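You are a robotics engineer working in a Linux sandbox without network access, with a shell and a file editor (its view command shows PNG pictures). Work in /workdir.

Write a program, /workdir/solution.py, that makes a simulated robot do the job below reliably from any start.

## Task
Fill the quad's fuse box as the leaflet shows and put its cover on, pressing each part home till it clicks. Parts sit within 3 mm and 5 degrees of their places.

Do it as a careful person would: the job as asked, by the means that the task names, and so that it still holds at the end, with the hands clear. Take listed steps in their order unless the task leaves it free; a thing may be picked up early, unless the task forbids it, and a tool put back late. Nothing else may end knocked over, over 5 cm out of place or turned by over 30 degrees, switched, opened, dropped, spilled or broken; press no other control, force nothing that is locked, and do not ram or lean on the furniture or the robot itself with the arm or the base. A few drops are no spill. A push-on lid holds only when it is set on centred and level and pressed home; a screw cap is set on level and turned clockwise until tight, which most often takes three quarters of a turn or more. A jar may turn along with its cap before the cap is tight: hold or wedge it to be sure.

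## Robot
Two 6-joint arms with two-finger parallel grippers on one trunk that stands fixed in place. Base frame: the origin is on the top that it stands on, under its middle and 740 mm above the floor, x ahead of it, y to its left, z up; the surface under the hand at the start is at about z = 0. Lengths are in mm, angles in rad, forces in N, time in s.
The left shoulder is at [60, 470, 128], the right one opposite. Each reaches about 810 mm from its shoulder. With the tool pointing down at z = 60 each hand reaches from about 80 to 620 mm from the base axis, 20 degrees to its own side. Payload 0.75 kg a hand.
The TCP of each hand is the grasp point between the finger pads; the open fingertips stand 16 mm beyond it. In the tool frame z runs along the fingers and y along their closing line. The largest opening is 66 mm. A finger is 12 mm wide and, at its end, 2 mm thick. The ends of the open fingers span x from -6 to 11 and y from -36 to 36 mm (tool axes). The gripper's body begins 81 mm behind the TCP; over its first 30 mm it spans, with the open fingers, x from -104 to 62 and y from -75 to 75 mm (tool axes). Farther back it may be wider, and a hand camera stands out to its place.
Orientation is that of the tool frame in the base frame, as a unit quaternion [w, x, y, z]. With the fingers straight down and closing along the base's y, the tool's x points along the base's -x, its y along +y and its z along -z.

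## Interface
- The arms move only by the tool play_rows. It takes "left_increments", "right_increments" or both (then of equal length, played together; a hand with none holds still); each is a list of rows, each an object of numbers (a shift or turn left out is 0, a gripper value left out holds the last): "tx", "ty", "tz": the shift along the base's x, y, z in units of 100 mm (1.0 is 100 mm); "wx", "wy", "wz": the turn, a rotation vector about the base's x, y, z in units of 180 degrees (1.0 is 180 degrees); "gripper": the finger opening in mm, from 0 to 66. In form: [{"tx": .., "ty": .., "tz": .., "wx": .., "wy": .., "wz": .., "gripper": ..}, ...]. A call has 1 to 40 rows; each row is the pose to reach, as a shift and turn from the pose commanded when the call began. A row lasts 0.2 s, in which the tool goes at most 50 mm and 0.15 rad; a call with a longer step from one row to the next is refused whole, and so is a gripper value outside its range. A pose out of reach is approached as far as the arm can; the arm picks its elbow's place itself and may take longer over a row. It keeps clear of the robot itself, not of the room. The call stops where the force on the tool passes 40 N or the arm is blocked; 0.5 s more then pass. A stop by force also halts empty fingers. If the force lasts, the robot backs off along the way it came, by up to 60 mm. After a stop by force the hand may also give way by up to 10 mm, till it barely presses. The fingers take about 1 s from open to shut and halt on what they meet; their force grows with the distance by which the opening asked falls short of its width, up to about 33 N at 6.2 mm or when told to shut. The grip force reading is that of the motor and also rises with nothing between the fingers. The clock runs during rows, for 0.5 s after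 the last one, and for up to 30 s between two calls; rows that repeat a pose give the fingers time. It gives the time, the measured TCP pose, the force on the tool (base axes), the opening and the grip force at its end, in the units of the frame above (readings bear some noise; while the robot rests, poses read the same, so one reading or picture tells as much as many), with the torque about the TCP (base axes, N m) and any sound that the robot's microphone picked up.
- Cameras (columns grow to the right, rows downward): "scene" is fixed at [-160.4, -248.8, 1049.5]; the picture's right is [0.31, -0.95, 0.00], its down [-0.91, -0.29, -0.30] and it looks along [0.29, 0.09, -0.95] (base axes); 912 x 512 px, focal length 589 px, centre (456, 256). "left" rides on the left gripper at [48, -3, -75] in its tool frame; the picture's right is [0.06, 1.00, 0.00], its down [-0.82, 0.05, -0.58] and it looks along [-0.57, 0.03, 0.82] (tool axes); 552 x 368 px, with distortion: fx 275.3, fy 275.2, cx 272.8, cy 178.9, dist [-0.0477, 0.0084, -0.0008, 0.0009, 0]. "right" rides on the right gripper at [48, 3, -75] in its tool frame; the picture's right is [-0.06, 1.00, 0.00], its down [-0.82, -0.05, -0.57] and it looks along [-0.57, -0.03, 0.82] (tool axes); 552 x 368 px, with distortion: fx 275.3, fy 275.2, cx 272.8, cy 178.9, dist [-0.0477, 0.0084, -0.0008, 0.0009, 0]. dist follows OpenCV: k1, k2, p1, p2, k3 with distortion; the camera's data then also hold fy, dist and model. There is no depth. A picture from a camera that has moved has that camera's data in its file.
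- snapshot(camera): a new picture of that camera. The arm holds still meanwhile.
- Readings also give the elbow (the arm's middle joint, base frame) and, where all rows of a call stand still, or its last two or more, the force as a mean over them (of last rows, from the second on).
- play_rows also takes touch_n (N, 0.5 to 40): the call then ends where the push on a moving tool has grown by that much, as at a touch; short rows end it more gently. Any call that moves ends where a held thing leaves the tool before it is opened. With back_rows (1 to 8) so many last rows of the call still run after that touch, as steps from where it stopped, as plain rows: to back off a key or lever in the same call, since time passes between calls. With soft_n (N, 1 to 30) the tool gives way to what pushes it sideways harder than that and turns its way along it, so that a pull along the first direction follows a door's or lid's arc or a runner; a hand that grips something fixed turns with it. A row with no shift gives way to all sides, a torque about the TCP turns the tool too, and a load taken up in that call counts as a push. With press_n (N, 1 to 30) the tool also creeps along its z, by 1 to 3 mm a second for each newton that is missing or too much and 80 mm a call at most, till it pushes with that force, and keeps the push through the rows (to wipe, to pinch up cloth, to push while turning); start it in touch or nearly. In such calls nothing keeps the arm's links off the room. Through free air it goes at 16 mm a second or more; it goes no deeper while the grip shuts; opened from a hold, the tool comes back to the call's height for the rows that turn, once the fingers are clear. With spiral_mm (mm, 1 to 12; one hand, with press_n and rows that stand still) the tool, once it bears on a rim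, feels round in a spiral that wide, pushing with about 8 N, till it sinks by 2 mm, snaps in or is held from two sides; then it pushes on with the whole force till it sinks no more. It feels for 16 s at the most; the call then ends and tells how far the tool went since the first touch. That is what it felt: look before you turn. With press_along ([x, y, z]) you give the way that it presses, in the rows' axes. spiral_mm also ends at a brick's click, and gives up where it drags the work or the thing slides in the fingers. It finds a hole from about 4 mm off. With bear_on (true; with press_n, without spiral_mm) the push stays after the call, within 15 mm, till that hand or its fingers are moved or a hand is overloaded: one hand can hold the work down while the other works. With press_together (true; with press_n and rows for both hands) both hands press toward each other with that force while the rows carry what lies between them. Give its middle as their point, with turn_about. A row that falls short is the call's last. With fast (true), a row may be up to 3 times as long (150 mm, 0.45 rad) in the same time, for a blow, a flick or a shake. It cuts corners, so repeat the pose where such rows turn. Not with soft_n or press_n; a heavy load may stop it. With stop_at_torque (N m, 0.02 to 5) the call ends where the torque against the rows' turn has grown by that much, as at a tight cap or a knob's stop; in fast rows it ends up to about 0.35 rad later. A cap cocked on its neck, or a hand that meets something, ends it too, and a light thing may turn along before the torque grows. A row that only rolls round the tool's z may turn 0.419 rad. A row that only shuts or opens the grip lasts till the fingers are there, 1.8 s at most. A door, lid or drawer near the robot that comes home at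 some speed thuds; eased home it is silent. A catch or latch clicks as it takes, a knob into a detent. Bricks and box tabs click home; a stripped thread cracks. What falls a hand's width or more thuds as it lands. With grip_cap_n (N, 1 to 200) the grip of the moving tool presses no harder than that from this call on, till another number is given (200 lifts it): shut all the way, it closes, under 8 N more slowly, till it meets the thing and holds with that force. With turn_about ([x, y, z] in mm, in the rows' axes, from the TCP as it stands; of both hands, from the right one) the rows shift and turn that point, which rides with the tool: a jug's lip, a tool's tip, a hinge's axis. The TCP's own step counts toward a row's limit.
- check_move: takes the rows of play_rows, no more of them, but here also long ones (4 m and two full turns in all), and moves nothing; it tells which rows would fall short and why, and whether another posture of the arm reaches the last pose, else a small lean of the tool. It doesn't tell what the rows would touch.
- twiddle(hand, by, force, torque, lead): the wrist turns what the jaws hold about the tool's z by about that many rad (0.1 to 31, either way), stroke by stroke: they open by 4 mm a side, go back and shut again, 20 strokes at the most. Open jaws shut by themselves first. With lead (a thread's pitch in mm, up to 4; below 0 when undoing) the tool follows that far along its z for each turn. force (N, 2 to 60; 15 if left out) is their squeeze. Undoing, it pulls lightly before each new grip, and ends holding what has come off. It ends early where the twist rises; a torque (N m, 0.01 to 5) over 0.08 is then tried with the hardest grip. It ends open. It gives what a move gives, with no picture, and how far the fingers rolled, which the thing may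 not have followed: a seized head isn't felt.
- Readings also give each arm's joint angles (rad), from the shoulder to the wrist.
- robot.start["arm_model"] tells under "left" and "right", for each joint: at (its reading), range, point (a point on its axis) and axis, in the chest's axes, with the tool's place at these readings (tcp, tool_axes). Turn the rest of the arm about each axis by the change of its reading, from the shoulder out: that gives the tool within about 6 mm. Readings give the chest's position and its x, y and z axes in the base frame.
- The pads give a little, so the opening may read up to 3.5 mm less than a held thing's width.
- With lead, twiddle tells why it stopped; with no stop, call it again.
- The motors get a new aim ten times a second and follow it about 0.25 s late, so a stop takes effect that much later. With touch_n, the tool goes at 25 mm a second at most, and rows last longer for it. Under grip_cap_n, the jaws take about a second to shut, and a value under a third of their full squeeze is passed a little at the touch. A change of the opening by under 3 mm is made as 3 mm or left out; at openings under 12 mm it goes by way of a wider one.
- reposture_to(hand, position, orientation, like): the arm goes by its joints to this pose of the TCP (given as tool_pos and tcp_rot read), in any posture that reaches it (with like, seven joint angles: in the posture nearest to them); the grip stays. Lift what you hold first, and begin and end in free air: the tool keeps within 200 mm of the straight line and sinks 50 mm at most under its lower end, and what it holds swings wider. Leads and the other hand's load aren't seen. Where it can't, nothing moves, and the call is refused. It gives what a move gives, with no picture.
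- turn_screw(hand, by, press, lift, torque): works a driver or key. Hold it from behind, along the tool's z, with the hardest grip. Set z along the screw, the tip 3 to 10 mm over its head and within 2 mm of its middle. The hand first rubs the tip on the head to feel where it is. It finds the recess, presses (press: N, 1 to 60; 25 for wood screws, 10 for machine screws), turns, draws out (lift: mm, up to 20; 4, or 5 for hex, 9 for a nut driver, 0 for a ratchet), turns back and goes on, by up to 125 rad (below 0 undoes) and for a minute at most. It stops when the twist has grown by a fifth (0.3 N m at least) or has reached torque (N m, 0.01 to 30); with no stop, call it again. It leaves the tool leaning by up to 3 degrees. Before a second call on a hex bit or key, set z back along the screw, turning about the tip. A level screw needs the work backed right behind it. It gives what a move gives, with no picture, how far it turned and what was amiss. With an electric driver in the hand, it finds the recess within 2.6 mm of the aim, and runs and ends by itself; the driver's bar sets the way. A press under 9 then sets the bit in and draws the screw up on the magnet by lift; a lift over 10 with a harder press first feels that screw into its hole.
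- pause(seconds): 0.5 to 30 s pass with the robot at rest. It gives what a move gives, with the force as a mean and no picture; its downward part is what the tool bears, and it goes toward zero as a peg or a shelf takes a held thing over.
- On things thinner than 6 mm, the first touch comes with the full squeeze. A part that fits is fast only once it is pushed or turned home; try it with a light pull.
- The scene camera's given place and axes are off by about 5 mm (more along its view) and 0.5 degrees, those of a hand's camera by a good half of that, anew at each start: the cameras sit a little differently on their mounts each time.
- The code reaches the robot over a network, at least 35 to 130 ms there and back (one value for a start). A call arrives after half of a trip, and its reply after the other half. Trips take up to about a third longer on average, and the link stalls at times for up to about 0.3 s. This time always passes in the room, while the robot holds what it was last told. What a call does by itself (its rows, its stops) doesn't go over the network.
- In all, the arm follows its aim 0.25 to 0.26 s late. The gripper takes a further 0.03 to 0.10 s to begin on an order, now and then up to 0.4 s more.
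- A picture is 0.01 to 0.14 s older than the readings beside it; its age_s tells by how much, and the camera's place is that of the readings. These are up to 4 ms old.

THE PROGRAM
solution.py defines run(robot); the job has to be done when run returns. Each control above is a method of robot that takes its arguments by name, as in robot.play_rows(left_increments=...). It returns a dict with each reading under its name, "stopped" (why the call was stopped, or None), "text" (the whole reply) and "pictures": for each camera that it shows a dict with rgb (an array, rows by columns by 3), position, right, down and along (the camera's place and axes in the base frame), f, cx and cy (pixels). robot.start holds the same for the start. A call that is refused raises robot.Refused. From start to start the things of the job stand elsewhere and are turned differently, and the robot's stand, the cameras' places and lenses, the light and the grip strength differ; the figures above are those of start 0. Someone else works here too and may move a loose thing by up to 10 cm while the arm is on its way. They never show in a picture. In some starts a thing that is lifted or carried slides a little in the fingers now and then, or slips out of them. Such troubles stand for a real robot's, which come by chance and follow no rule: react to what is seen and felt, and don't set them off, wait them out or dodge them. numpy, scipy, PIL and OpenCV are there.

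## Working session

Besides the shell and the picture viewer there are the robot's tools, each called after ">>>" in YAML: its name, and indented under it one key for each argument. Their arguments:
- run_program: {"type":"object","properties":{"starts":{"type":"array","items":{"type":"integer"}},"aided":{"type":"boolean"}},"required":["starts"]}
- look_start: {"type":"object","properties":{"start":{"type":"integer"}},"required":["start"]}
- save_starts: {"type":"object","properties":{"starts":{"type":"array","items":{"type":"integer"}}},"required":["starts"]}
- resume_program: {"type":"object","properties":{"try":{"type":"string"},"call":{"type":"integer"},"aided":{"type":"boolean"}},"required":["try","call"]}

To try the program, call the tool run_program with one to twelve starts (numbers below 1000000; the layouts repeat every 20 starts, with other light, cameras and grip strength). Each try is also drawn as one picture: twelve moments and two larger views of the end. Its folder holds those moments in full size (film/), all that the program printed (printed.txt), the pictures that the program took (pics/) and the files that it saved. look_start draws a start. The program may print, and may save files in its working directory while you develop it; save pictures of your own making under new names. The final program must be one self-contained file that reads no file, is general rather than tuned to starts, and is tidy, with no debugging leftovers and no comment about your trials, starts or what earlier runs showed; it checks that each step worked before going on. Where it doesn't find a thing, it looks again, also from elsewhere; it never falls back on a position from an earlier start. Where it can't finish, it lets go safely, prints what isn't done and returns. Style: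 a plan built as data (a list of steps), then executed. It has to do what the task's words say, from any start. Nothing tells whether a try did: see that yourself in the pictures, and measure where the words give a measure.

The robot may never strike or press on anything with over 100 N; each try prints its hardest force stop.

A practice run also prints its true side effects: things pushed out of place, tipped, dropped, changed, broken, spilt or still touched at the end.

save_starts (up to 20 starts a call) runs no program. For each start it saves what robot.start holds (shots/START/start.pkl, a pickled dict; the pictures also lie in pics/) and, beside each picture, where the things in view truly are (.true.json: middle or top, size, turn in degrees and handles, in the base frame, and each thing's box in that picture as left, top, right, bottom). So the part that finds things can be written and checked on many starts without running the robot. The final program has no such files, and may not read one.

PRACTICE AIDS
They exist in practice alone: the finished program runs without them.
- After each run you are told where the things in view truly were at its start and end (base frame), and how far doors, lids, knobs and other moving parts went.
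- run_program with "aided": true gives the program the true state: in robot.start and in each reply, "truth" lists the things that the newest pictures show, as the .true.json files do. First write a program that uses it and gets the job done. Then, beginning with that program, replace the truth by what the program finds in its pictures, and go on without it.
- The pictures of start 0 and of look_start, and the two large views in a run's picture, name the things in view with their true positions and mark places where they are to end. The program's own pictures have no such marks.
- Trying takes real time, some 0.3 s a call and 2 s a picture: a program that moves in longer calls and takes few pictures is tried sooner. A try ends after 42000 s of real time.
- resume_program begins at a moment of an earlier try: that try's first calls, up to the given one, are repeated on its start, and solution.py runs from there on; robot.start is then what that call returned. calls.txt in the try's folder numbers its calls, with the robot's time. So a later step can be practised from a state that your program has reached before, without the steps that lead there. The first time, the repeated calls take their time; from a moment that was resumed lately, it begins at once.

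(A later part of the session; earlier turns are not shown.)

```bash
cd /workdir && cat src/f_job.py
```

```text
# ---------------------------------------------------------------- the work

# Lookouts over the bench for either hand: how far ahead, how far to its own side, and the lean.
LOOKOUTS = ((220, 250, 15), (220, 50, 0), (300, 450, 15), (380, 250, 15), (380, 50, 0))
# Where to feel for the slots when a part lands beside them, in mm from the first aim.
PROBES = ((0, 0), (0, 1), (0, -1), (1.3, -0.5), (1.3, 0.6), (-1.3, 0.6), (-1.3, -0.5), (0, -1.9), (0, 1.9))
LEANS = (0, 10, 15, 20, 25, 30, 35, -10)
TOUCH, BUMP, HARDEST = 7.0, 12.0, 35.0


class Job:
    def __init__(self, robot):
        self.robot = robot
        self.hands = [Hand(robot, "left"), Hand(robot, "right")]
        self.box = Box("fuse box", BOX, BOX_HEIGHT)
        self.sources = {
            "fuses": FuseRack("fuse rack", FUSE_RACK, RACK_HEIGHT, {y: fuse(None) for y in FUSE_PLACES}),
            "relays": RelayRack("relay rack", RELAY_RACK, RACK_HEIGHT, {y: RELAY for y in RELAY_PLACES}),
            "cover": Cover("cover", COVER + bench(40, 102, 0), 0)}
        self.views = {}
        self.hand = self.grasp = self.held = None
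        self.nudge = np.zeros(2)

    # ------------------------------------------------------------ getting about

    @staticmethod
    def lookout(hand, ahead, aside, lean):
        return (shift(ahead, aside * hand.outward, 330) @ turn("x", lean * hand.outward)
                @ turn("z", -90 * hand.outward) @ DOWN)

    def clear(self, but=None):
        """Takes the hands up and out to their own sides."""
        for hand in self.hands:
            rest = self.lookout(hand, 250, 400, 0)
            if hand is not but and np.linalg.norm((hand.pose - rest)[:3, 3]) > 40:
                hand.move(rest)

    def travel(self, goal, grip=None):
        self.clear(self.hand)
        self.hand.move(shift(z=15) @ goal, grip)
        self.hand.move(goal)

    def withdraw(self):
        """Takes the working hand straight up out of whatever it is at."""
        hand = self.hand
        if hand is not None and hand.pose[2, 3] < 200:
            hand.touching = True
            hand.move(shift(z=12) @ hand.pose, pace=8)
            hand.touching = False
            hand.move(shift(z=45) @ hand.pose, pace=15)

    # ------------------------------------------------------------ finding things

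    def view_from(self, hand, lookout):
        if (hand, lookout) not in self.views:
            self.clear(hand)
            if hand is None:
                view = View(self.robot.snapshot(camera="scene")["pictures"]["scene"])
            else:
                hand.move(self.lookout(hand, *lookout), 66)
                view = hand.look()
                view = view.without(hand.fingers(view))
            self.views[hand, lookout] = view
        return self.views[hand, lookout]

    def survey(self, thing):
        """Looks from one place after another till the pictures agree on where the thing stands."""
        others = [other for other in (self.box, *self.sources.values()) if other is not thing and other.guess is not None]
        stations = [(hand, lookout) for lookout in LOOKOUTS for hand in self.hands]
        if thing.guess is not None:
            self.views.clear()
            stations.sort(key=lambda one: np.linalg.norm(
                place(self.lookout(one[0], *one[1]), (-100, 0, 330)) - thing.guess[:3, 3]))
        hits = []
        for number, station in enumerate([(None, None)] + stations):
            view = self.view_from(*station)
            for other in others:
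                pose, score = match(view, inv(view.pose) @ other.guess, other.shape(), LOOSE, (8, 4))
                if score > 0.55:
                    view = view.without(shade(view, pose, [b for b in other.shape() if b.colour != WOOD], 1))
            for pose in sweep(view, thing.shape(), thing.height, thing.turns):
                pose, score = thing.appraise(view, pose)
                pose = upright(view.pose @ pose, thing.height)
                if score > 0.55 and all(np.linalg.norm((pose - other.guess)[:2, 3]) > 40 for other in others):
                    hits.append((score - 0.55, number, pose))
            self.note("survey", thing, station, hits, number)
            thing.guess, thing.poses = self.agreed(hits, thing.guess), {}
            if any(thing.guess is hit[2] for hit in hits):
                return
        raise Stuck(f"the {thing.name} is nowhere to be seen")

    @staticmethod
    def agreed(hits, otherwise):
        """The sighting that the pictures bear out well, and clearly better than any other."""
        def near(one, other):
            return np.linalg.norm((one[2] - other[2])[:2, 3]) < 50

        def evidence(hit):
            return sum({other[1]: other[0] for other in sorted(hits, key=lambda one: one[0]) if near(hit, other)}.values())

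        if not hits:
            return otherwise
        best = max(hits, key=lambda hit: evidence(hit) + hit[0] / 10)
        rival = max((evidence(hit) for hit in hits if not near(hit, best)), default=0)
        return best[2] if evidence(best) > max(0.24, rival + 0.12) else otherwise

    def see(self, thing, spread, view=None):
        """Updates the thing's pose from a picture of the working hand's camera."""
        hand = self.hand
        view = view or hand.look()
        view = view.without(hand.fingers(view))
        prior = inv(view.pose) @ thing.pose(hand)
        for wide in ([spread, LOOSE] if hand.side in thing.poses else [LOOSE]):
            starts = [prior] + thing.search(view, prior, NEAR if wide is CLOSE else wide)
            pose, merit = max((thing.fit(view, start, prior, wide) for start in starts), key=lambda one: one[1])
            self.note("see", thing, view, pose, merit, wide, prior)
            if merit > 0 and tilt(view.pose @ pose) < 10:
                thing.poses[hand.side] = view.pose @ pose
                return view
        raise Lost(thing)

    def read_rack(self):
        """Looks along the fuse rack from its end to tell the fuses by their colours."""
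        rack = self.sources["fuses"]
        self.hand = min(self.hands, key=lambda hand: np.linalg.norm(hand.shoulder - rack.guess[:3, 3]))
        facing = np.sign(place(inv(rack.guess), self.hand.shoulder)[1])
        poses = (rack.guess @ shift(y=110 * facing, z=150) @ self.tool_over(facing, lean) for lean in LEANS)
        self.travel(next(filter(self.hand.reaches, poses), self.hand.pose), 66)
        view = self.hand.look()
        view = view.without(self.hand.fingers(view))
        roughs = [pose for y in (-18, 18) for pose in rack.search(view, inv(view.pose) @ rack.guess @ shift(y=y), LOOSE)]
        merit, pose, colours = max((rack.read(view, rough) for rough in roughs), key=lambda one: one[0])
        self.note("colours", colours, round(merit, 2), untwist(inv(rack.guess) @ view.pose @ pose)[:3].round())
        if merit < 1.15:
            raise Lost(rack)
        rack.colours, rack.parts, rack.poses[self.hand.side] = colours, rack.fuses(colours), view.pose @ pose

    # ------------------------------------------------------------ picking a part up

    def tool_over(self, facing, lean):
        """The tool's pose with the pads on a frame's origin, closing along its x, looking against facing."""
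        return turn("x", -lean * facing) @ turn("z", -90 * facing) @ DOWN @ shift(z=7) @ inv(self.hand.tips)

    @staticmethod
    def backed(distance):
        """The tool's step back from a thing that keeps the thing in the camera's view."""
        return shift(x=0.2 * distance, z=-distance)

    def choose_grasp(self, part, source, y):
        """Picks the hand, and its pose in the part's frame, with the best lean that the arm's reach allows."""
        for self.hand in sorted(self.hands, key=lambda hand: np.linalg.norm(hand.shoulder - place(source.guess, (0, y, 0)))):
            hand = self.hand
            origin, seat = source.pose(hand) @ shift(y=y), self.box.pose(hand) @ part.seat
            facing, spare = np.sign(place(inv(seat), hand.shoulder)[1]), 12 if hand.side in self.box.poses else 35
            self.clear(hand)
            for lean in sorted(LEANS, key=lambda lean: (lean < 0, abs(lean - part.kind.lean))):
                self.grasp = grasp = shift(z=part.kind.pad) @ self.tool_over(facing, lean)
                if hand.reaches(origin @ grasp @ self.backed(part.kind.hover), origin @ grasp,
                                seat @ shift(y=-spare * facing, z=70) @ grasp, seat @ grasp):
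                    return
        raise Stuck("it is out of reach")

    def take(self, part):
        kind, source = part.kind, self.sources[part.kind.source]
        if source is self.sources["fuses"] and not source.colours:
            self.read_rack()
        y = source.place_of(part)
        self.choose_grasp(part, source, y)
        hand = self.hand
        if kind is COVER_KIND:
            self.travel(self.box.pose(hand) @ part.seat @ shift(z=kind.prongs + 25) @ self.grasp, kind.opening)
            self.see(self.box, NEAR)
            self.withdraw()

        def over(height):
            return source.pose(hand) @ shift(y=y) @ self.grasp @ self.backed(height)

        self.travel(over(kind.hover), kind.opening)
        view = self.see(source, NEAR)
        if kind is RELAY_KIND and source.reversed(view, inv(view.pose) @ source.pose(hand), y):
            source.guess, source.poses = source.guess @ turn("z", 180), {}
            source.parts = {-at: body for at, body in source.parts.items()}
            raise Stuck("it stands the other way round")
        for height in (kind.hover, 35, 12):
            hand.settle(over(height), 1 + height / 20, 3)
            if height < kind.hover:
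                self.see(source, NEAR)
        hand.settle(over(0), 0.8)
        hand.grip(0)
        if not -4.5 < hand.opening - kind.width < 1.5:
            hand.grip(kind.opening)
            raise Stuck("the fingers didn't close on it")
        hand.least_opening, self.held, self.nudge = kind.width - 6, inv(self.grasp), np.zeros(2)
        source.parts.pop(y, None)
        start, up = hand.pose, source.pose(hand)[:3, 2]
        for height in (8, 18, 62):
            hand.move(shift(*(height * up)) @ start, pace=15)
        self.feel(part, hand.look())
        self.note("lifted", hand, part)

    def feel(self, part, view, low=False):
        """Updates where the part sits in the hand. Low in its seat, only its upper part shows."""
        hand, prior = self.hand, self.hand.mount @ self.held
        narrow, wide = (0.5, 1.5, 1.5, 0.04, 0.005, 0.005), (1, 6, 6, 0.12, 0.012, 0.012)
        if part.kind is COVER_KIND:
            wide = (2, 6, 6, 0.12, 0.04, 0.012)
            fits = [track_cover(view, prior, prior, narrow)]
            fits += [track_cover(view, start, prior, wide) for start in match_rim(view, prior, wide)]
        else:
            if hand.side in self.box.poses:
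                nearer = {y: body for y, body in self.box.parts.items() if (y - part.seat[1, 3]) * self.grasp[1, 0] > 0}
                blocks = [b for y, body in nearer.items() for b in moved(body, y=y)]
                view = view.without(shade(view, inv(view.pose) @ self.box.pose(hand), blocks))
            shape, pad = part.body + part.kind.extras * (not low), place(inv(self.held) @ hand.tips, (0, 0, -7))
            fits = [track_part(view, prior, prior, narrow, shape)]
            for reach in (1, 2, 3):
                if max(fit[1] for fit in fits) < (0.8, 0.62, 0.55)[reach - 1]:
                    offsets = grid_of((2 * reach, 2), (3 * reach, 3), (7 * reach, 7))
                    offsets = offsets[np.abs(offsets / (2, 3, 7)).max(1) == reach]
                    starts = (prior @ shift(*(pad + (0, y, z))) @ turn("x", degrees) @ shift(*-pad) for y, z, degrees in offsets)
                    fits += [track_part(view, start, prior, wide, shape) for start in starts]
        pose, share = max([(fits[0][0], fits[0][1] + 0.04)] + fits[1:], key=lambda fit: fit[1])
        corners = grid_of((14, 14), (4, 4), (12, 12)) + (0, 0, 12)
        still = np.abs(view.project(pose, corners) - view.project(prior, corners)).max() < 1
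        self.note("feel", part, view, pose, share, hand, still, len(fits))
        if share < (0.7 if part.kind is COVER_KIND else 0.5):
            raise Stuck("it doesn't show clearly in the fingers")
        self.held = inv(hand.mount) @ (blend(prior, pose, 0.35) if still else pose)

    # ------------------------------------------------------------ putting a part in

    def offset(self, part):
        """Where the held part's lowest point is from its seat: across, along and above."""
        pose = inv(self.box.pose(self.hand) @ part.seat) @ self.hand.pose @ self.held
        tip = place(pose, (0, 0, 0 if part.kind is COVER_KIND else -part.kind.prongs))
        return tip[:2], pose[2, 3]

    def over_seat(self, part, height, aim=(0, 0)):
        return self.box.pose(self.hand) @ part.seat @ shift(*aim, height) @ inv(self.held)

    def aim(self, part):
        """Brings the part down to just over its seat, looking at both on the way."""
        hand, kind = self.hand, part.kind
        self.travel(self.over_seat(part, kind.prongs + 48))
        for height, spread in ((48, NEAR), (28, NEAR), (12, NEAR), (5, CLOSE)):
            hand.settle(self.over_seat(part, kind.prongs + height, self.nudge), 0.5 + height / 12, 1 + height / 6, 3)
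            if hand.force[2] > BUMP:
                raise Stuck("it bumped into something")
            view = hand.look()
            if kind is COVER_KIND:
                if height > 40:
                    self.feel(part, view)
                elif abs(self.tipped(view)) > 0.9:
                    raise Stuck("it moved in the fingers")
                self.see(self.box.veiled(), spread, through_cover(view, hand.mount @ self.held))
            else:
                self.feel(part, view)
                self.see(self.box, spread, view.without(shade(view, hand.mount @ self.held, part.body + kind.extras)))
            self.note("hover", hand, part)

    def tipped(self, view):
        """By how many degrees the cover has tipped in the fingers, going by its top's edges alone."""
        prior = self.hand.mount @ self.held
        starts = [prior @ shift(z=COVER_KIND.pad) @ turn("x", degrees) @ shift(z=-COVER_KIND.pad) for degrees in (0, -3, 3)]
        pose, share = max((track_cover(view, start, prior, (0.1, 0.3, 0.4, 0.05, 0.002, 0.002), False) for start in starts),
                          key=lambda fit: round(fit[1], 1))
        change = untwist(inv(prior) @ pose)
        self.note("shifted", view, pose, share, change)
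        if share < 0.45 or abs(change[2]) > 1.5:
            raise Stuck("it moved in the fingers")
        return np.degrees(change[3])

    def sink(self, part, aim, step, stalled):
        """One step down toward the seat; tells whether the part followed."""
        height, down = self.offset(part)[1], -self.box.pose(self.hand)[:3, 2]
        self.hand.follow([self.over_seat(part, height - step, aim)] * 3, push=down * 2.5 * stalled)
        self.note("sink", self.hand, part, aim)
        return height - self.offset(part)[1] > min(0.4, 0.5 * max(step, 0.4))

    def enter(self, part):
        """Lowers the part into the mouth of its seat, feeling about for it where it lands beside it."""
        hand, probes, aim, followed, patience = self.hand, iter(PROBES + self.nudge), self.nudge, True, 0
        for _ in range(60):
            offset, height = self.offset(part)
            if height < part.kind.prongs - 4:
                return offset
            miss = np.linalg.norm((offset - aim) / (1.4, 1))
            if hand.force[2] > TOUCH and not followed:
                patience -= 1
                if patience < 0 or miss < 0.45:
                    aim, patience = np.array(next(probes, (np.nan, 0))), 2
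                if np.isnan(aim[0]):
                    break
                followed = self.sink(part, aim, -0.3 * (hand.force[2] > TOUCH + 3), False)
            else:
                step = 1.5 if miss < 0.7 and hand.force[2] < TOUCH else 0.6
                followed = self.sink(part, aim, step, not followed and hand.force[2] < TOUCH)
        raise Stuck("it doesn't find its way in")

    def push_home(self, part, aim):
        """Pushes on, yielding sideways to the seat, till there is a click."""
        hand, followed = self.hand, True
        for _ in range(45):
            offset, height = self.offset(part)
            if hand.sounds or hand.force[2] > HARDEST or hand.reply["stopped"] or height < -4:
                break
            aim = (aim + offset) / 2
            followed = self.sink(part, aim, 2 if followed and hand.force[2] < 5 else 1, not followed)
        return "snap" in hand.sounds

    def confirm_entry(self, part):
        """Looks whether the part went in itself, rather than giving way in the fingers."""
        view = self.hand.look()
        if part.kind is COVER_KIND:
            degrees = self.tipped(view)
            if self.offset(part)[1] + 87 * abs(np.radians(degrees)) > LEDGE - 2:
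                self.nudge = np.clip(self.nudge + (0, 0.9 * np.sign(degrees)), -2, 2)
                raise Stuck("it caught on the box's edge")
        else:
            self.feel(part, view, low=True)
            if self.offset(part)[1] > part.kind.prongs - 2:
                raise Stuck("it caught beside its slots")

    def insert(self, part):
        hand = self.hand
        load, hand.sounds, hand.touching = hand.load, [], True
        try:
            aim = self.enter(part)
            self.confirm_entry(part)
            clicked = self.push_home(part, aim)
        finally:
            hand.relax(load)
            hand.touching = False
        self.note("relaxed", hand, part)
        return clicked

    def release(self, part):
        self.hand.grip(part.kind.opening)
        self.held = None
        self.withdraw()

    def fit(self, part):
        if self.held is None:
            self.take(part)
        self.aim(part)
        if not self.insert(part):
            raise Stuck("it doesn't click")
        self.release(part)
        if part.kind is not COVER_KIND:
            self.box.parts[part.seat[1, 3]] = seated(part.body)

    # ------------------------------------------------------------ trying again

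    def attempt(self, action, *arguments):
        """Does a step, starting it over after a fault; tells what is wrong if it can't be done."""
        trouble = None
        for _ in range(5):
            try:
                if trouble:
                    self.recover(trouble)
                action(self, *arguments)
                return None
            except (Stuck, self.robot.Refused) as fault:
                trouble = fault
                self.note("fault", fault)
        return trouble

    def recover(self, trouble):
        if isinstance(trouble, Slipped):
            self.held = None
        self.withdraw()
        if isinstance(trouble, Lost) and self.held is None:
            self.survey(trouble.thing)

    def find(self, name):
        self.survey(self.sources.get(name, self.box))


def plan():
    """The leaflet's steps, in its order."""
    fuses = [Part(name + " fuse", FUSE_KIND, name, fuse(COLOURS[name]), shift(y=FUSE_WAYS[name]))
             for name in ("yellow", "red", "green", "orange", "blue")]
    relays = [Part(name + " relay", RELAY_KIND, None, RELAY, shift(y=y)) for name, y in zip(("winch", "lamps"), RELAY_WAYS)]
    cover = Part("cover", COVER_KIND, None, COVER, shift(z=-LEDGE))
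    return ([("find the " + name, Job.find, name) for name in ("box", "fuses", "relays", "cover")]
            + [("fit the " + part.name, Job.fit, part) for part in fuses + relays + [cover]]
            + [("take the hands clear", Job.clear)])


def run(robot):
    job, steps = Job(robot), plan()
    for number, (_, *step) in enumerate(steps):
        trouble = job.attempt(*step)
        if trouble:
            print(f"Stopped: {trouble}. Not done:", ", ".join(left[0] for left in steps[number:]))
            return
    print("The fuse box is filled and covered.")
```

```bash
cd /workdir && cat src/e_things.py src/c_shapes.py
```

```text
# ---------------------------------------------------------------- the things on the bench

# How far a pose may be off, in mm and rad.
LOOSE, NEAR, CLOSE = (18, 18, 12, 0.06, 0.06, 0.08), (4, 4, 4, 0.03, 0.03, 0.03), (1, 1, 1, 0.01, 0.01, 0.01)


def upright(pose, height):
    return shift(pose[0, 3], pose[1, 3], height) @ turn("z", np.degrees(np.arctan2(pose[1, 0], pose[0, 0])))


def tilt(pose):
    return np.degrees(np.arccos(np.clip(pose[2, 2], -1, 1)))


class Thing:
    """Something that stands on the bench, the parts that it bears, and its pose as each hand saw it."""

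    turns = range(-90, 90, 10)

    def __init__(self, name, blocks, height, parts=()):
        self.name, self.blocks, self.height, self.parts = name, blocks, height, dict(parts)
        self.guess, self.poses = None, {}

    def shape(self, parts=None):
        return self.blocks + [b for y, body in (parts or self.parts).items() for b in moved(body, y=y)]

    def pose(self, hand):
        return self.poses.get(hand.side, self.guess)

    def appraise(self, view, pose):
        """Improves a rough pose in a picture from afar, and scores it."""
        return match(view, pose, self.shape(), (6, 6, 6, 0.04, 0.04, 0.08), (5, 2.5))

    def search(self, view, prior, spread):
        """Rough poses to start a fit from; rows of like parts can mislead a wide search, so it has several."""
        return [match(view, prior @ shift(y=y), self.shape(), spread)[0] for y in ((0, -35, 35) if spread is LOOSE else (0,))]

    def fit(self, view, pose, prior, spread):
        """The exact pose in a picture from near by, and its merit, which is above zero for a true fit."""
        pose, share = track(view, pose, prior, spread, self.shape())
        return pose, self.merit(share, fitness(view, pose, self.shape()))

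    @staticmethod
    def merit(share, like):
        return share + like if share > 0.58 and like > 0.55 else -1.0


class Box(Thing):
    turns = range(-180, 180, 12)

    def fit(self, view, pose, prior, spread):
        pose, share = track(view, pose, prior, spread, self.shape(), slots=True)
        return pose, self.merit(share, fitness(view, pose, self.shape()))

    def veiled(self):
        """The box as it shows through the cover: only by the parts in it."""
        thing = Thing(self.name, [BOX[0]._replace(skip=PAINT)], self.height, self.parts)
        thing.guess, thing.poses = self.guess, self.poses
        return thing


class FuseRack(Thing):
    colours = None

    def appraise(self, view, pose):
        pose, score = super().appraise(view, pose)
        colours = None if self.colours else read_colours(view, pose)[0]
        if colours:
            score = max(score, fitness(view, pose, self.shape(self.fuses(colours))))
        return pose, score

    @staticmethod
    def fuses(colours):
        return {y: fuse(COLOURS[name]) for y, name in colours.items()}

    def read(self, view, rough):
        """The merit of a rough pose for the full rack, the exact pose, and the fuses' colours."""
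        colours, doubt = read_colours(view, rough)
        if colours is None:
            return -1.0, rough, None
        shape = self.shape(self.fuses(colours))
        pose, share = track(view, rough, rough, LOOSE, shape)
        return share + fitness(view, pose, shape) - doubt, pose, colours

    def place_of(self, part):
        return next(y for y, name in self.colours.items() if name == part.colour)


class RelayRack(Thing):
    def place_of(self, part):
        return max(self.parts)

    def reversed(self, view, pose, y):
        """Whether this relay's white stripe, which marks its key, lies on the other side."""
        near, far = (np.median(sample(view.rgb, view.project(pose, grid_of((1, 1), (8, 1), (0, 1)) + (x, y, 25))))
                     for x in (-10.7, 10.7))
        return far > 1.15 * near


class Cover(Thing):
    def place_of(self, part):
        return 0

    def search(self, view, prior, spread):
        roughs = super().search(view, prior, spread) if spread is LOOSE else [prior]
        return [pose for rough in roughs for pose in match_rim(view, rough, (4, 8, 6, 0.07, 0.02, 0.03))]

    def fit(self, view, pose, prior, spread):
        pose, share = track_cover(view, pose, prior, spread)
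        return pose, share if share > 0.7 else -1.0


# prongs: how far a part goes into its seat; pad: the height on it at which the fingers hold it;
# opening: how wide they come down over it, from hover; lean: the tool's best lean for seeing it;
# extras: what shows of it once it is lifted.
Kind = namedtuple("Kind", "source prongs width pad opening hover lean extras")
FUSE_KIND = Kind("fuses", prongs=12.7, width=29, pad=15, opening=44, hover=60, lean=0, extras=BLADES)
RELAY_KIND = Kind("relays", prongs=11, width=27.5, pad=16, opening=42, hover=60, lean=14, extras=[])
COVER_KIND = Kind("cover", prongs=LEDGE, width=50, pad=34, opening=66, hover=90, lean=0, extras=[])
Part = namedtuple("Part", "name kind colour body seat")


# ---------------------------------------------------------------- the things' shapes

WOOD, TAN, STEEL, BLACK = (145, 122, 92), (168, 125, 72), (120, 115, 106), (66, 63, 61)
BRASS, PAPER, GLASS = (150, 122, 68), (215, 205, 190), (127, 123, 115)
COLOURS = {"red": (184, 60, 57), "yellow": (232, 190, 60), "blue": (77, 105, 173),
           "orange": (245, 135, 65), "green": (78, 157, 85), "white": (240, 228, 205)}


def bench(x, y, z):
    return [block(x, y, (z - 0.1, z), WOOD, PAINT)]


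# The box's frame lies in the middle of its top, with the label row on its -x side.
FUSE_WAYS = {"red": 71.0, "yellow": 53.0, "blue": 35.0, "orange": 17.0, "green": -1.0}
RELAY_WAYS = (-29.0, -63.0)
LEDGE, PLATE, BOX_HEIGHT, RACK_HEIGHT, COVER_HEIGHT = 18.0, 30.0, 33.0, 19.0, 46.5
RELAY_PINS = ((-7.95, 0, 4.6, 2.05), (0, 8.4, 4.6, 2.05), (0, -8.4, 4.6, 2.05), (8.55, 0, 2.05, 4.6))
SLOTS = np.array([(x, y, 5.4, 2.05) for y in FUSE_WAYS.values() for x in (-8.5, 8.5)]
                 + [(x, y + dy, a, b) for y in RELAY_WAYS for x, dy, a, b in RELAY_PINS])
BOX = ([block(22, 84, (-LEDGE, 0), BLACK, "foot"), block(24.8, 86.5, (-PLATE, -LEDGE), BLACK, "top side"),
        block((-47, 45.4), 107.4, (-BOX_HEIGHT, -PLATE), STEEL, PAINT)] + bench(62, 115, -BOX_HEIGHT)
       + [block((-41.7, -28), (y - 8, y + 8), (-PLATE, 0.1 - PLATE), COLOURS[name], "foot")
          for name, y in FUSE_WAYS.items()]
       + [block((-39.8, -29.9), (y - 15.5, y + 15.5), (-PLATE, 0.1 - PLATE), PAPER, "foot") for y in RELAY_WAYS]
       + [block((x - a + rim, x + a - rim), (y - b + rim, y + b - rim), (0, 0.01 + rim / 100), colour, PAINT)
          for x, y, a, b in SLOTS for rim, colour in ((0, BRASS), (1.05, (45, 35, 20)))])


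# A part's frame lies in the middle of its body's underside, so that it meets the way's when home.
def fuse(colour):
    return [block(14.55, 4.4, (18.9, 21.4), colour, "foot side"), block(14.4, 3.35, (0, 18.9), colour, "top")]


BLADES = [block((x - 4, x + 4), 0.4, (-12.7, 0), STEEL, "top") for x in (-8.5, 8.5)]
RELAY = [block(14, 14, (2.4, 25), (151, 149, 150), "foot", 1.3), block(14, 14, (0, 2.4), BLACK, PAINT),
         block((-12.5, -8.9), 11.1, (25, 25.1), PAPER, PAINT)]
# The relay's white stripe and both borders of its black base, each with its lighter side to the right.
RELAY_LINES = join(ring(1.8, 11.1, 25, (2, 0.5), 0.9, -10.7),
                   *[line_points(np.array([-x * side, 14 * side, z]), np.array([x * side, 14 * side, z]), 2)
                     for side in (-1, 1) for x, z in ((12, 2.4), (-12, 0))])


def seated(body):
    """A part among others in the box: its top is lit and its sides lie in the shade."""
    low, high, colour, _, radius = body[0]
    dark = tuple(0.35 * np.array(colour) + 0.65 * np.array(BLACK))
    return [Block(low * (1, 1, 0), high, dark, "foot side", radius),
            Block(np.r_[low[:2], high[2]], high + (0, 0, 0.01), colour, PAINT)] + body[2:]


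FUSE_RACK = [block(24, 116, (-RACK_HEIGHT, 0), TAN, "foot side")] + bench(48, 128, -RACK_HEIGHT)
RELAY_RACK = [block(24, 51, (-RACK_HEIGHT, 0), TAN, "foot side")] + bench(42, 66, -RACK_HEIGHT)
FUSE_PLACES, RELAY_PLACES = (-100, -60, -20, 20, 60, 100), (-29, 29)
COVER = [block(25, 87, (0, COVER_HEIGHT), GLASS)]
CROWN, RIM = ring(25, 87, COVER_HEIGHT), ring(25.3, 88, 2)

# The middle between the fingertips' ends, in the tool's frame.
TIP = shift(3.65, 0, 16.2)
DOWN = frame(np.diag([-1.0, 1.0, -1.0]))


def finger_outline(side, opening):
    """Tip corners and a far point on each long edge of a finger, in the frame of the tips."""
    points = np.array([(11.05, 14.7, -30.2), (4.95, 1.9, 0), (4.95, -0.1, 0), (-4.95, -0.1, 0), (-15.75, 2.9, -30.2)])
    points[:, 1] = side * (points[:, 1] + opening / 2)
    return points


def finger_mask(view, tips, opening, grow=3):
    mask = np.zeros((view.height, view.width), np.float32)
    for side in (-1, 1):
        outer, a, b, c, inner = finger_outline(side, opening)
        line = np.array([a + 1.6 * (outer - a), outer, (a + outer) / 2, a, b, c, inner, c + 1.8 * (inner - c)])
        pixels = view.project(tips, line)
        edge = 0 if side < 0 else view.width
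        corners = np.r_[pixels, [(pixels[-1, 0], view.height), (edge, view.height), (edge, pixels[0, 1])]]
        cv2.fillPoly(mask, [np.round(corners).astype(np.int32)], 1.0)
    return cv2.dilate(mask, np.ones((2 * grow + 1, 2 * grow + 1), np.uint8))


def find_fingers(view, guess, opening):
    """The frame of the fingertips as this camera sees it, and how well it fits."""
    lines, signs = [], []
    for side in (-1, 1):
        outer, a, b, c, inner = finger_outline(side, opening)
        for start, end, sign in ((b, c, 1), (a, outer, -1), (c, inner, 1)):
            lines.append(line_points(start, start + 0.9 * (end - start), 2.0, 1.2))
            signs += [sign * side] * len(lines[-1][0])
    edges = join(*lines)
    outward = 2 * edge_frames(view, guess, *edges)[2] * np.array(signs)[:, None]
    light = np.log(cv2.GaussianBlur(view.rgb.mean(2), (0, 0), 1.2) + 10)
    offsets = grid_of((11, 0.8), (8, 0.8), (13, 1))
    pixels = view.project(guess, edges[0] + offsets[:, None])
    score = np.minimum(sample(light, pixels + outward) - sample(light, pixels - outward), 0.5).sum(1)
    pose = guess @ shift(*offsets[score.argmax()])
    for reach in (4, 2):
        marks = edge_marks(view, pose, edges, reach, floor=2.5)
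        pose, misfit = fit_pose(view, pose, marks, guess, [6, 6, 6, 0.003, 0.003, 0.003], reach / 3)
    return pose, support(marks, misfit, 0.7)


def slot_marks(view, pose, reach, blocks):
    """Finds the brass rim of each free slot near the place where the box's pose puts it."""
    light = view.rgb[..., 0] * 0.7 + view.rgb[..., 1] * 0.3
    eye, found = inv(pose)[:3, 3], []

    def window(half):
        return np.stack(np.meshgrid(np.arange(-half[0], half[0] + 0.1, 0.5),
                                    np.arange(-half[1], half[1] + 0.1, 0.5)), -1)

    def patch(local, size, soft):
        return np.prod(special.erf((size - local) / soft) + special.erf((size + local) / soft), -1) / 4

    for x, y, a, b in SLOTS:
        corners = np.array([(x + i * (a + 0.8), y + j * (b + 0.8), 0) for i in (-1, 0, 1) for j in (-1, 1)])
        if hidden(eye, corners, blocks).any() or sample(view.mask, view.project(pose, corners)).max() > 0.5:
            continue
        centre, along_x, along_y = view.project(pose, [(x, y, 0), (x + 1, y, 0), (x, y + 1, 0)])
        stretch = np.c_[along_x - centre, along_y - centre]
        half = np.ceil(np.abs(stretch) @ [a + 1.3, b + 1.3] + 1).astype(int)
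        if not view.inside(np.array([centre - half, centre + half])).all() or abs(np.linalg.det(stretch)) < 0.3:
            continue
        back = np.linalg.inv(stretch)
        local, soft, size = window(half) @ back.T, 1.06 * np.linalg.norm(back, axis=1), np.array([a, b])
        template = (patch(local, size, soft) - 1.65 * patch(local, size - 1.05, soft)).astype(np.float32)
        score = cv2.matchTemplate(sample(light, centre + window(half + reach)), template, cv2.TM_CCOEFF_NORMED)
        i, j = np.add(np.unravel_index(score[1:-1, 1:-1].argmax(), np.subtract(score.shape, 2)), 1)
        if score[i, j] > 0.6:
            top = np.array([j + vertex(*score[i, j - 1:j + 2]), i + vertex(*score[i - 1:i + 2, j])])
            found.append((x, y, 0, *(centre + top / 2 - reach), 6 * score[i, j] ** 4))
    found = np.repeat(np.array(found).reshape(-1, 6), 2, 0)
    return found[:, :3], found[:, 3:5], np.tile(np.eye(2), (len(found) // 2, 1)), found[:, 5]


def track(view, pose, prior, spread, blocks, slots=False):
    """Fits a shape's edges to a picture, from a pose that is a few pixels off. Gives their support too."""
    for reach in (5, 3, 2):
        marks = edge_marks(view, pose, block_edges(view, pose, blocks, 2.2), reach)
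        if slots:
            marks = join(marks, slot_marks(view, pose, reach, blocks))
        pose, misfit = fit_pose(view, pose, marks, prior, spread, reach / 3)
    return pose, support(marks, misfit)


def track_part(view, pose, prior, spread, blocks):
    """Fits a fuse or a relay in the fingers; a relay's own markings count double, as no background spoils them."""
    for reach in (5, 3, 2):
        marks = edge_marks(view, pose, block_edges(view, pose, blocks, 2.2), reach)
        if blocks[0] is RELAY[0]:
            shown = ~hidden(inv(pose)[:3, 3], RELAY_LINES[0], blocks)
            lines = edge_marks(view, pose, [column[shown] for column in RELAY_LINES], reach, 8, "rise")
            marks = join(marks, lines, lines)
        pose, misfit = fit_pose(view, pose, marks, prior, spread, reach / 3)
    return pose, closeness(marks, misfit)


def glare(view):
    """A mask of the spots where the clear cover mirrors a lamp."""
    light = view.rgb.min(2)
    return cv2.dilate((light > max(205, 1.7 * np.median(light))).astype(np.float32), np.ones((9, 9), np.uint8))


def match_rim(view, pose, spread):
    """Poses within about that spread that put the cover's red rim on thin red lines; the rim leaves its roll open."""
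    red = view.rgb @ REDNESS
    ridge = np.clip((cv2.GaussianBlur(red, (0, 0), 1.5) - cv2.GaussianBlur(red, (0, 0), 5)) * 60 / view.rgb.mean(), 0, 1)

    def scorer_for(best, blur):
        pixels = view.project(best, RIM[0])
        points = RIM[0][view.inside(pixels, 8) & (sample(view.mask, pixels) < 0.5)]
        image = cv2.GaussianBlur(ridge, (0, 0), blur) * max(1, blur / 2)
        if len(points) < 20:
            return None
        return lambda poses: sample(image, view.pixels(points @ poses[:, :3, :3].transpose(0, 2, 1) + poses[:, None, :3, 3]),
                                    cv2.BORDER_CONSTANT).mean(1)

    best = climb(pose, spread, (7, 4, 1.5), scorer_for)[0]
    return [best @ turn("y", degrees) for degrees in (0, -2, 2, -4, 4, -6, 6)]


def track_cover(view, pose, prior, spread, rim=True):
    """Fits the cover by its top's edges and its rim; the support is that of the worse of the two."""
    view = view.without(glare(view))
    for reach in (5, 4, 2.5):
        sets = [edge_marks(view, pose, CROWN, reach, 1.8)] + [edge_marks(view, pose, RIM, reach, 0.6, "red")] * rim
        pose, misfit = fit_pose(view, pose, join(*sets), prior, spread, reach / 3)
    return pose, min(map(support, sets, np.split(misfit, [len(sets[0][0])])))


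def through_cover(view, pose):
    """The picture of what lies under the cover, with its haze taken out."""
    clear = view.without(np.maximum(glare(view), 1 - shade(view, pose, [block(20, 84, (46, COVER_HEIGHT), None)], 0)))
    haze = np.median(view.rgb[clear.mask < 0.5], 0) if clear.mask.min() < 0.5 else 0
    clear.rgb = np.clip((view.rgb - haze) * 2.5 + 0.8 * haze, 0, 255).astype(np.float32)
    return clear


def read_colours(view, pose):
    """Tells which fuse stands at each place of the rack, and how far the worst is from its colour."""
    spots = grid_of((9, 1.5), (2, 1), (0, 1)) + np.array([(0, y, 21.4) for y in FUSE_PLACES])[:, None]
    pixels = view.project(pose, spots)
    if not view.inside(pixels).all() or sample(view.mask, pixels).max() > 0.5:
        return None, np.inf
    seen, known = tones(np.median(sample(view.rgb, pixels), 1)), tones(list(COLOURS.values()))
    cost = (((seen - seen.mean(0))[:, None] - (known - known.mean(0))) ** 2).sum(2)
    places, names = optimize.linear_sum_assignment(cost)
    return {FUSE_PLACES[i]: list(COLOURS)[j] for i, j in zip(places, names)}, np.sqrt(cost[places, names].max())


def shade(view, pose, blocks, grow=2):
    """A mask of what these blocks cover."""
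    mask = np.zeros((view.height, view.width), np.float32)
    for low, high, *_ in blocks:
        pixels = view.project(pose, list(itertools.product(*zip(low, high))))
        cv2.fillConvexPoly(mask, cv2.convexHull(np.round(pixels).astype(np.int32)), 1.0)
    return cv2.dilate(mask, np.ones((2 * grow + 1, 2 * grow + 1), np.uint8))
```

```bash
cd /workdir && cat dev.py dbg.py ed.py calls.py; ls runs | tail -30
```

```text
NOTES=[]
def _truth(job,hand,part):
    key=part.colour or part.name.split()[-1]
    tr=[t for t in hand.reply.get('truth',[]) or [] if key in t['name']]
    return sorted(tr,key=lambda t:np.linalg.norm(t['centre']-hand.pose[:3,3]))[:1]
def _note(self,tag,*a):
    n=len(self.robot.log); P=lambda *x: print(n,' '.join(' '.join(map(str,x)).split()),file=LOG,flush=True)
    if tag=='see':
        thing,view,pose,merit,wide,prior=a
        P(f'see {thing.name} m {merit:.2f} w {wide[0]}',pd(inv(prior)@pose).round(1))
        draw(view,[(pose,CROWN),(pose,RIM)] if thing.name=='cover' else [(pose,thing.shape())],f'd{n:03d}_see')
        NOTES.append((n,tag,thing.name,view.pose@pose,view.pose@prior,merit,list(thing.parts),len(thing.blocks)==1,self.held))
    elif tag=='feel':
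        part,view,pose,share,hand,still,nf=a
        P(f'feel {part.name} s {share:.2f} {"S"*int(still)} n{nf}',pd(self.grasp@inv(hand.mount)@pose).round(1),hand.opening)
        draw(view,[(pose,CROWN),(pose,RIM)] if part.name=='cover' else [(pose,part.body+part.kind.extras)],f'd{n:03d}_feel')
        NOTES.append((n,tag,part.name,inv(hand.mount)@pose,self.held,share,self.grasp,hand.mount))
    elif tag=='shifted':
        view,pose,share,change=a; P(f'shifted s {share:.2f}',change[:3].round(1),np.degrees(change[3:]).round(1)); draw(view,[(pose,CROWN)],f'd{n:03d}_shift')
    elif tag=='survey':
        thing,station,hits,number=a; P('survey',thing.name,station[0] and station[0].side,station[1],[(round(h[0]+.55,2),*h[2][:2,3].round().astype(int).tolist()) for h in hits if h[1]==number])
    elif tag in('colours','fault'):
        P(tag,*a)
        if tag=='fault': print(n,'FAULT',str(a[0])[:100])
    else:
        hand,part=a[:2]; Q=inv(self.box.pose(hand)@part.seat)@hand.pose@self.held; off,h=self.offset(part)
        P(tag,*([a[2].round(1)] if len(a)>2 else []),off.round(1),'h',h.round(1),pd(Q)[3:].round(1),hand.force.round(0),hand.reply.get('heard') or '',*[(t['centre'],t['tilt'],t['yaw']) for t in _truth(self,hand,part)],(hand.reply['stopped'] or '')[-90:])
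        NOTES.append((n,tag,part.name,off,h,pd(Q),hand.force,hand.reply.get('heard')))
Job.note=_note
_play=Hand.play
def _play2(self,commands,grip=None):
    before=(self.command,self.joints)
    try: _play(self,commands,grip)
    finally: NOTES.append((len(self.robot.log),'play',self.side,*before,commands[-1],self.joints,self.slack,len(commands),self.touching,self.band(self.joints),self.reply['stopped']))
Hand.play=_play2
_run=run
def run(robot):
    global LOG
    LOG=open('notes.txt','w'); robot=Rec(robot)
    try: _run(robot)
    finally: robot.save(); pickle.dump(NOTES,open('notes.pkl','wb')); print('cpu',round(os.times()[0]))


import pickle, os
np.set_printoptions(precision=2,suppress=True,linewidth=220)
class Rec:
    def __init__(s,robot): s.r=robot; s.start=robot.start; s.Refused=robot.Refused; s.log=[]
    def __getattr__(s,n):
        def f(**k):
            r=getattr(s.r,n)(**k); s.log.append((n,k,r)); return r
        return f
    def save(s): pickle.dump((s.start,s.log),open('log.pkl','wb'))
def draw(view,items,name,s=2):
    im=cv2.resize((255*(view.rgb/255.)**.75).astype(np.uint8),None,fx=s,fy=s,interpolation=cv2.INTER_CUBIC)
    for k,(pose,blocks) in enumerate(items):
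        edges=block_edges(view,pose,blocks,2.5) if isinstance(blocks,list) else blocks
        here,al,n,_=edge_frames(view,pose,*edges)
        for p,a in zip(here,al):
            if abs(p).max()<2000: cv2.line(im,tuple((((p-a*1.+.5)*s-.5)*16).astype(int).tolist()),tuple((((p+a*1.+.5)*s-.5)*16).astype(int).tolist()),[(0,255,255),(255,0,255),(255,255,255)][k%3],1,cv2.LINE_AA,4)
    if name: cv2.imwrite(name+".jpg",im[...,::-1])
    return im
def pd(T):
    u=untwist(T); return np.r_[u[:3],np.degrees(u[3:])]
def rep(f,a,b,n=1):
    p='/workdir/src/'+f if not f.endswith('dev.py') else '/workdir/'+f
    s=open(p).read(); assert s.count(a)>=1,('missing',a[:60]); assert n!=1 or s.count(a)==1,('many',a[:60])
    open(p,'w').write(s.replace(a,b))
import pickle,sys,numpy as np
run=sys.argv[1]; a,b=int(sys.argv[2]),int(sys.argv[3])
start,log=pickle.load(open(f'runs/{run}/log.pkl','rb'))
for i in range(a-1,min(b,len(log))):
    n,k,r=log[i]
    if n=='play_rows':
        s=[x for x in k if 'incre' in x][0].split('_')[0]; print(i+1,s,len(k[s+'_increments']),np.round(r[s+'_tool_pos']),np.round(r[s+'_tcp_rot'],2),np.round(r[s+'_force']),r[s+'_opening'],r.get('heard') or '',(r['stopped'] or '')[:150])
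    elif n=='check_move': print(i+1,'check',list(k)[0][:5],r['text'][:130])
    else: print(i+1,n,k)
006_start5
006_start6
006_start7
006_start8
006_start9
007_start12
007_start2
008_start2
009_start2
010_start16
010_start2
011_start16
012_start16
013_start16
014_start16
015_start3
016_start20
016_start21
016_start24
016_start25
016_start31
016_start36
017_start21
017_start22
017_start24
017_start26
017_start31
017_start32
017_start34
017_start36
```

```bash
cd /workdir && cat src/b_edges.py | sed -n 1,270p
```

```text
# ---------------------------------------------------------------- edges of known shapes

Block = namedtuple("Block", "low high colour skip radius", defaults=[0.0])
PAINT = "top side foot"
REDNESS = np.array([0.775, -1.225, 0.45], np.float32)


def block(x, y, z, colour, skip="", radius=0.0):
    """A cuboid from half widths or ranges; skip names the levels whose edges don't show, radius rounds them."""
    low, high = np.array([(-v, v) if np.isscalar(v) else v for v in (x, y, z)], float).T
    return Block(low, high, colour, skip, radius)


def moved(blocks, x=0.0, y=0.0, z=0.0):
    return [b._replace(low=b.low + (x, y, z), high=b.high + (x, y, z)) for b in blocks]


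def cast(eye, rays, blocks, inset=0.0):
    """How far along each ray the first block lies, which it is, and along which axis its face looks."""
    rays = np.where(np.abs(rays) < 1e-9, 1e-9, rays)
    a = (np.array([b.low for b in blocks]) + inset - eye)[:, None] / rays
    b = (np.array([b.high for b in blocks]) - inset - eye)[:, None] / rays
    near, leave = np.minimum(a, b), np.maximum(a, b).min(2)
    enter = np.where((near.max(2) < leave) & (leave > 0), near.max(2), np.inf)
    which, index = enter.argmin(0), np.arange(len(rays))
    return enter[which, index], which, near[which, index].argmax(1)


def hidden(eye, points, blocks):
    """Which points lie behind one of the solid blocks, seen from the eye."""
    return cast(eye, points - eye, [b for b in blocks if (b.high - b.low).min() > 0.3], 0.08)[0] < 1


def line_points(start, end, step, trim=1.0):
    length = np.linalg.norm(end - start)
    count = max(1, int(round((length - 2 * trim) / step)))
    along = length / 2 + ((np.arange(count) + 0.5) / count - 0.5) * max(length - 2 * trim, 0)
    tangent = (end - start) / length
    return start + along[:, None] * tangent, np.tile(tangent, (count, 1))


def ring(x, y, z, steps=(3, 2), trim=2.5, middle=0.0):
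    """Points and directions round a level rectangle."""
    corners = np.array([(x, y, z), (-x, y, z), (-x, -y, z), (x, -y, z)], float) + (middle, 0, 0)
    return join(*[line_points(corners[i], corners[i - 1], steps[i % 2], trim) for i in range(4)])


def block_edges(view, pose, blocks, step):
    """Points and directions of the edges that the camera can see and tell apart."""
    eye = inv(pose)[:3, 3]
    found = [(np.zeros((0, 3)),) * 3]
    for low, high, _, skip, radius in blocks:
        ends = np.array([low, high])
        for axis, i, j in itertools.product(range(3), (0, 1), (0, 1)):
            a, b = [k for k in range(3) if k != axis]
            level = "side" if axis == 2 else ("foot", "top")[j]
            if level in skip or high[axis] - low[axis] < 1.5:
                continue
            start, end = low.copy(), high.copy()
            start[a] = end[a] = ends[i, a]
            start[b] = end[b] = ends[j, b]
            facing = [(eye[a] - start[a]) * (2 * i - 1) > 0, (eye[b] - start[b]) * (2 * j - 1) > 0]
            if not any(facing) or (radius and all(facing)):
                continue
            spots, ways = line_points(start, end, step, 1 + radius)
            corner = np.zeros(3)
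            corner[[a, b]] = 2 * i - 1, 2 * j - 1
            outward = np.cross(ways[0], eye - start)
            rounding = radius * (outward * np.sign(outward @ corner) / np.linalg.norm(outward) - corner)
            if all(facing):
                here = view.project(pose, spots)
                along = view.project(pose, spots + ways) - here
                along /= np.linalg.norm(along, axis=1, keepdims=True) + 1e-9
                keep = np.ones(len(spots), bool)
                for k, side in ((a, i), (b, j)):
                    across = spots.copy()
                    across[:, k] = ends[1 - side, k]
                    gap = view.project(pose, across) - here
                    keep &= np.abs(gap[:, 0] * along[:, 1] - gap[:, 1] * along[:, 0]) > 3.5
                spots, ways = spots[keep], ways[keep]
            found.append((spots, ways, spots + rounding))
    sharp, tangents, points = join(*found)
    keep = ~hidden(eye, sharp, blocks)
    return points[keep], tangents[keep]


def edge_frames(view, pose, points, tangents):
    here = view.project(pose, points)
    along = view.project(pose, points + 0.5 * tangents) - here
    size = np.linalg.norm(along, axis=1, keepdims=True) + 1e-9
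    along = along / size
    return here, along, np.c_[-along[:, 1], along[:, 0]], 2 * size[:, 0]


def edge_marks(view, pose, edges, reach, floor=4.0, sort="step"):
    """Looks across each edge point for the nearest "step" in colour, "rise" in light or thin "red" line."""
    points, tangents = edges
    here, along, normal, size = edge_frames(view, pose, points, tangents)
    keep = view.inside(here, 3) & (place(pose, points)[:, 2] > 15) & (size > 0.35) & (sample(view.mask, here) < 0.5)
    points, here, along, normal = points[keep], here[keep], along[keep], normal[keep]
    offsets = np.arange(-reach - 0.5, reach + 0.6, 0.5)
    span = np.arange(-5.5, 5.6) if sort == "red" else np.arange(-2.5, 2.6)

    def profile(across):
        grid = here[:, None, None] + (offsets + across)[:, None, None] * normal[:, None, None]
        return sample(view.rgb, grid + span[:, None] * along[:, None, None]).mean(2)

    if sort == "red":
        steep = ((profile(-1) + profile(0) + profile(1)) / 3 - (profile(-4) + profile(4)) / 2) @ REDNESS
    else:
        change = (profile(1) + profile(0.5) - profile(-0.5) - profile(-1)) / 2
        steep = change.sum(2) / np.sqrt(3) if sort == "rise" else np.linalg.norm(change, axis=2)
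    middle = steep[:, 1:-1]
    peaks = (middle >= steep[:, :-2]) & (middle > steep[:, 2:]) & (middle > floor)
    merit = peaks * np.sqrt(np.abs(middle)) * np.exp(-0.5 * (offsets[1:-1] / (0.6 * reach)) ** 2)
    rows, best = np.arange(len(points)), merit.argmax(1) + 1
    found = offsets[best] + 0.5 * vertex(steep[rows, best - 1], steep[rows, best], steep[rows, best + 1])
    weights = peaks.any(1) * np.clip(steep[rows, best] / (4 * floor), 0, 1)
    return points, here + found[:, None] * normal, normal, weights


def support(marks, misfit, within=1.0):
    """The share of the points looked for that were found where the fitted pose puts them."""
    return float(((marks[3] > 0) & (np.abs(misfit) < within)).sum() / max(len(misfit), 1))


def closeness(marks, misfit):
    """Like the support, but faint marks and those that lie a little off count less."""
    return float((marks[3] / (1 + (misfit / 0.6) ** 2)).sum() / max(len(misfit), 1))


# ---------------------------------------------------------------- colours of known shapes

def tones(rgb):
    """Brightness and two colour contrasts, on a scale where light and colour cast only add a constant."""
    axes = np.array([(0.2, 0.2, 0.2), (1, -1, 0), (0.5, 0.5, -1)], np.float32)
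    return np.log(np.asarray(rgb, np.float32) + 12) @ axes.T


def blurred(values, weight, sigma):
    """Blurs the values where they have weight; the blurred weight is the last channel."""
    both = cv2.GaussianBlur(np.dstack([values * weight[..., None], weight]).astype(np.float32), (0, 0), sigma)
    both[..., :-1] /= both[..., -1:] + 1e-4
    return both


def skin(eye, blocks, blur):
    """Points all over a shape as seen from the eye, and the blurred tones that they should show."""
    low, high = np.min([b.low for b in blocks], 0), np.max([b.high for b in blocks], 0)
    corners = np.array(list(itertools.product(*zip(low, high))))
    corners[:, 2] = np.minimum(corners[:, 2], eye[2] - 30)
    spread = (eye + (corners - eye) * (eye[2] / (eye[2] - corners[:, 2:])))[:, :2]
    step = max(blur / 3, 0.8)
    xs, ys = (np.arange(max(a, c - 40), min(b, d + 40), step)
              for a, b, c, d in zip(spread.min(0), spread.max(0), low, high))
    grid = np.stack(np.meshgrid(xs, ys, [0.0], indexing="ij"), -1)[:, :, 0]
    rays = grid.reshape(-1, 3) - eye
    depth, which, axis = cast(eye, rays, blocks)
    colours = np.array([b.colour or (np.nan,) * 3 for b in blocks], float)[which]
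    known = np.isfinite(depth) & np.isfinite(colours[:, 0])
    shown = np.nan_to_num(tones(np.where(axis[:, None] == 2, colours, 0.68 * np.maximum(colours - (15, 22, 32), 0))))
    wanted = blurred(shown.reshape(grid.shape), known.reshape(grid.shape[:2]) * 1.0, blur / step).reshape(-1, 4)
    keep = known & (wanted[:, 3] > 0.7)
    return eye + depth[keep, None] * rays[keep], wanted[keep, :3]


def likeness(view, image, poses, points, wanted):
    """For each pose, from -1 to 1, how like the wanted tones the picture is. Hidden points count against it."""
    scores = []
    lens = np.array([(view.focal[0], 0, view.centre[0]), (0, view.focal[1], view.centre[1]), (0, 0, 1)])
    points = np.c_[points, np.ones(len(points))].astype(np.float32).T
    for part in np.array_split((lens @ poses[:, :3]).astype(np.float32), 1 + len(poses) // 2000):
        rays = part @ points
        depth = np.maximum(rays[:, 2], 1e-3)
        values = cv2.remap(image, rays[:, 0] / depth, rays[:, 1] / depth, cv2.INTER_LINEAR)
        weight = values[..., 3]
        total = weight.sum(1) + 1e-3
        seen = values[..., :3] * weight[..., None]
        a, b = np.einsum("nmc->nc", seen), weight @ wanted
        both = np.einsum("nmc,mc->n", seen, wanted) - (a * b).sum(1) / total
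        power = (np.einsum("nmc,nmc->n", seen, values[..., :3]) + weight @ (wanted ** 2).sum(1)
                 - (a * a + b * b).sum(1) / total)
        scores.append(2 * both / (power + (len(wanted) - total) * wanted.var(0).sum() * 0.5))
    return np.concatenate(scores)


def plain(view, sigma):
    """The picture's tones without the lens's distortion, blurred."""
    grid = np.stack(np.meshgrid(np.arange(view.width), np.arange(view.height)), -1)
    pixels = view.pixels(np.dstack([(grid - view.centre) / view.focal, np.ones(grid.shape[:2])]))
    free = sample(1 - view.mask, pixels, cv2.BORDER_CONSTANT)
    out = blurred(sample(tones(view.rgb), pixels), free, sigma)
    out[..., 3] = free
    return out


def twists(vectors):
    poses = np.tile(np.eye(4), (len(vectors), 1, 1))
    poses[:, :3, :3], poses[:, :3, 3] = Rotation.from_rotvec(vectors[:, 3:]).as_matrix(), vectors[:, :3]
    return poses


def climb(pose, spread, blurs, scorer_for):
    """Searches about that spread round a pose for the best score, from coarse to fine."""
    dice, spread = np.random.default_rng(0), np.asarray(spread, float)
    mean, scatter, score = np.zeros(6), np.eye(6), -1.0
    for blur in blurs:
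        scorer = scorer_for(pose @ twist(mean * spread), blur)
        if scorer is None:
            return pose, -1.0
        for _ in range(5):
            tries = np.r_[[mean], dice.multivariate_normal(mean, scatter, 450)]
            scores = scorer(pose @ twists(tries * spread))
            elite = tries[np.argsort(0.002 * (tries ** 2).sum(1) - scores)[:40]]
            scatter = 0.25 * scatter + 0.75 * (elite - mean).T @ (elite - mean) / len(elite)
            mean, score = elite.mean(0), scores.max()
        scatter = scatter + 0.007 * np.eye(6)
    return pose @ twist(mean * spread), float(score)


def colour_scorer(view, pose, blocks, blur):
    """A function that scores poses near this one by a shape's colours, if enough of it is in view."""
    points, wanted = skin(inv(pose)[:3, 3], blocks, blur)
    pixels = view.project(pose, points)
    keep = np.flatnonzero(view.inside(pixels) & (sample(view.mask, pixels) < 0.5))
    if len(keep) < 60:
        return None
    keep = np.random.default_rng(0).permutation(keep)[:900]
    image = plain(view, blur * view.focal[0] / max(np.median(place(pose, points[keep])[:, 2]), 40))
    return lambda poses: likeness(view, image, poses, points[keep], wanted[keep])


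def match(view, pose, blocks, spread, blurs=(6, 3, 1.5)):
    """Finds the pose, within about that spread, at which a shape's colours fit the picture best."""
    return climb(pose, spread, blurs, lambda best, blur: colour_scorer(view, best, blocks, blur))


def fitness(view, pose, blocks):
    scorer = colour_scorer(view, pose, blocks, 2)
    return float(scorer(pose[None])[0]) if scorer else -1.0


def sweep(view, blocks, height, turns, count=3):
    """The likeliest few places for a shape that stands anywhere on the bench, in the camera's frame."""
    spots = grid_of((330, 11), (600, 11), (0, 1)) + (330, 0, height)
    seen = place(inv(view.pose), spots)
    spots = spots[view.inside(view.pixels(seen)) & (seen[:, 2] > 50) & (np.abs(seen[:, :2]).max(1) < 1.2 * seen[:, 2])]
    if len(spots) == 0:
        return []
    points, wanted = skin(np.array([0, 0, 5000.0]), blocks, 6)
    keep = np.random.default_rng(0).permutation(len(points))[:160]
    image = plain(view, 5 * view.focal[0] / np.median(place(inv(view.pose), spots)[:, 2]))
    vectors = np.array([(*spot, 0, 0, yaw) for spot in spots for yaw in np.radians(turns)])
    poses = inv(view.pose) @ twists(vectors)
    scores, found = likeness(view, image, poses, points[keep], wanted[keep]), []
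    for _ in range(count):
        best = scores.argmax()
        found.append(poses[best])
        same = np.linalg.norm(vectors[:, :2] - vectors[best, :2], axis=1) < 40
        scores[same & (np.cos(vectors[:, 5] - vectors[best, 5]) > 0)] = -1
    return found
```

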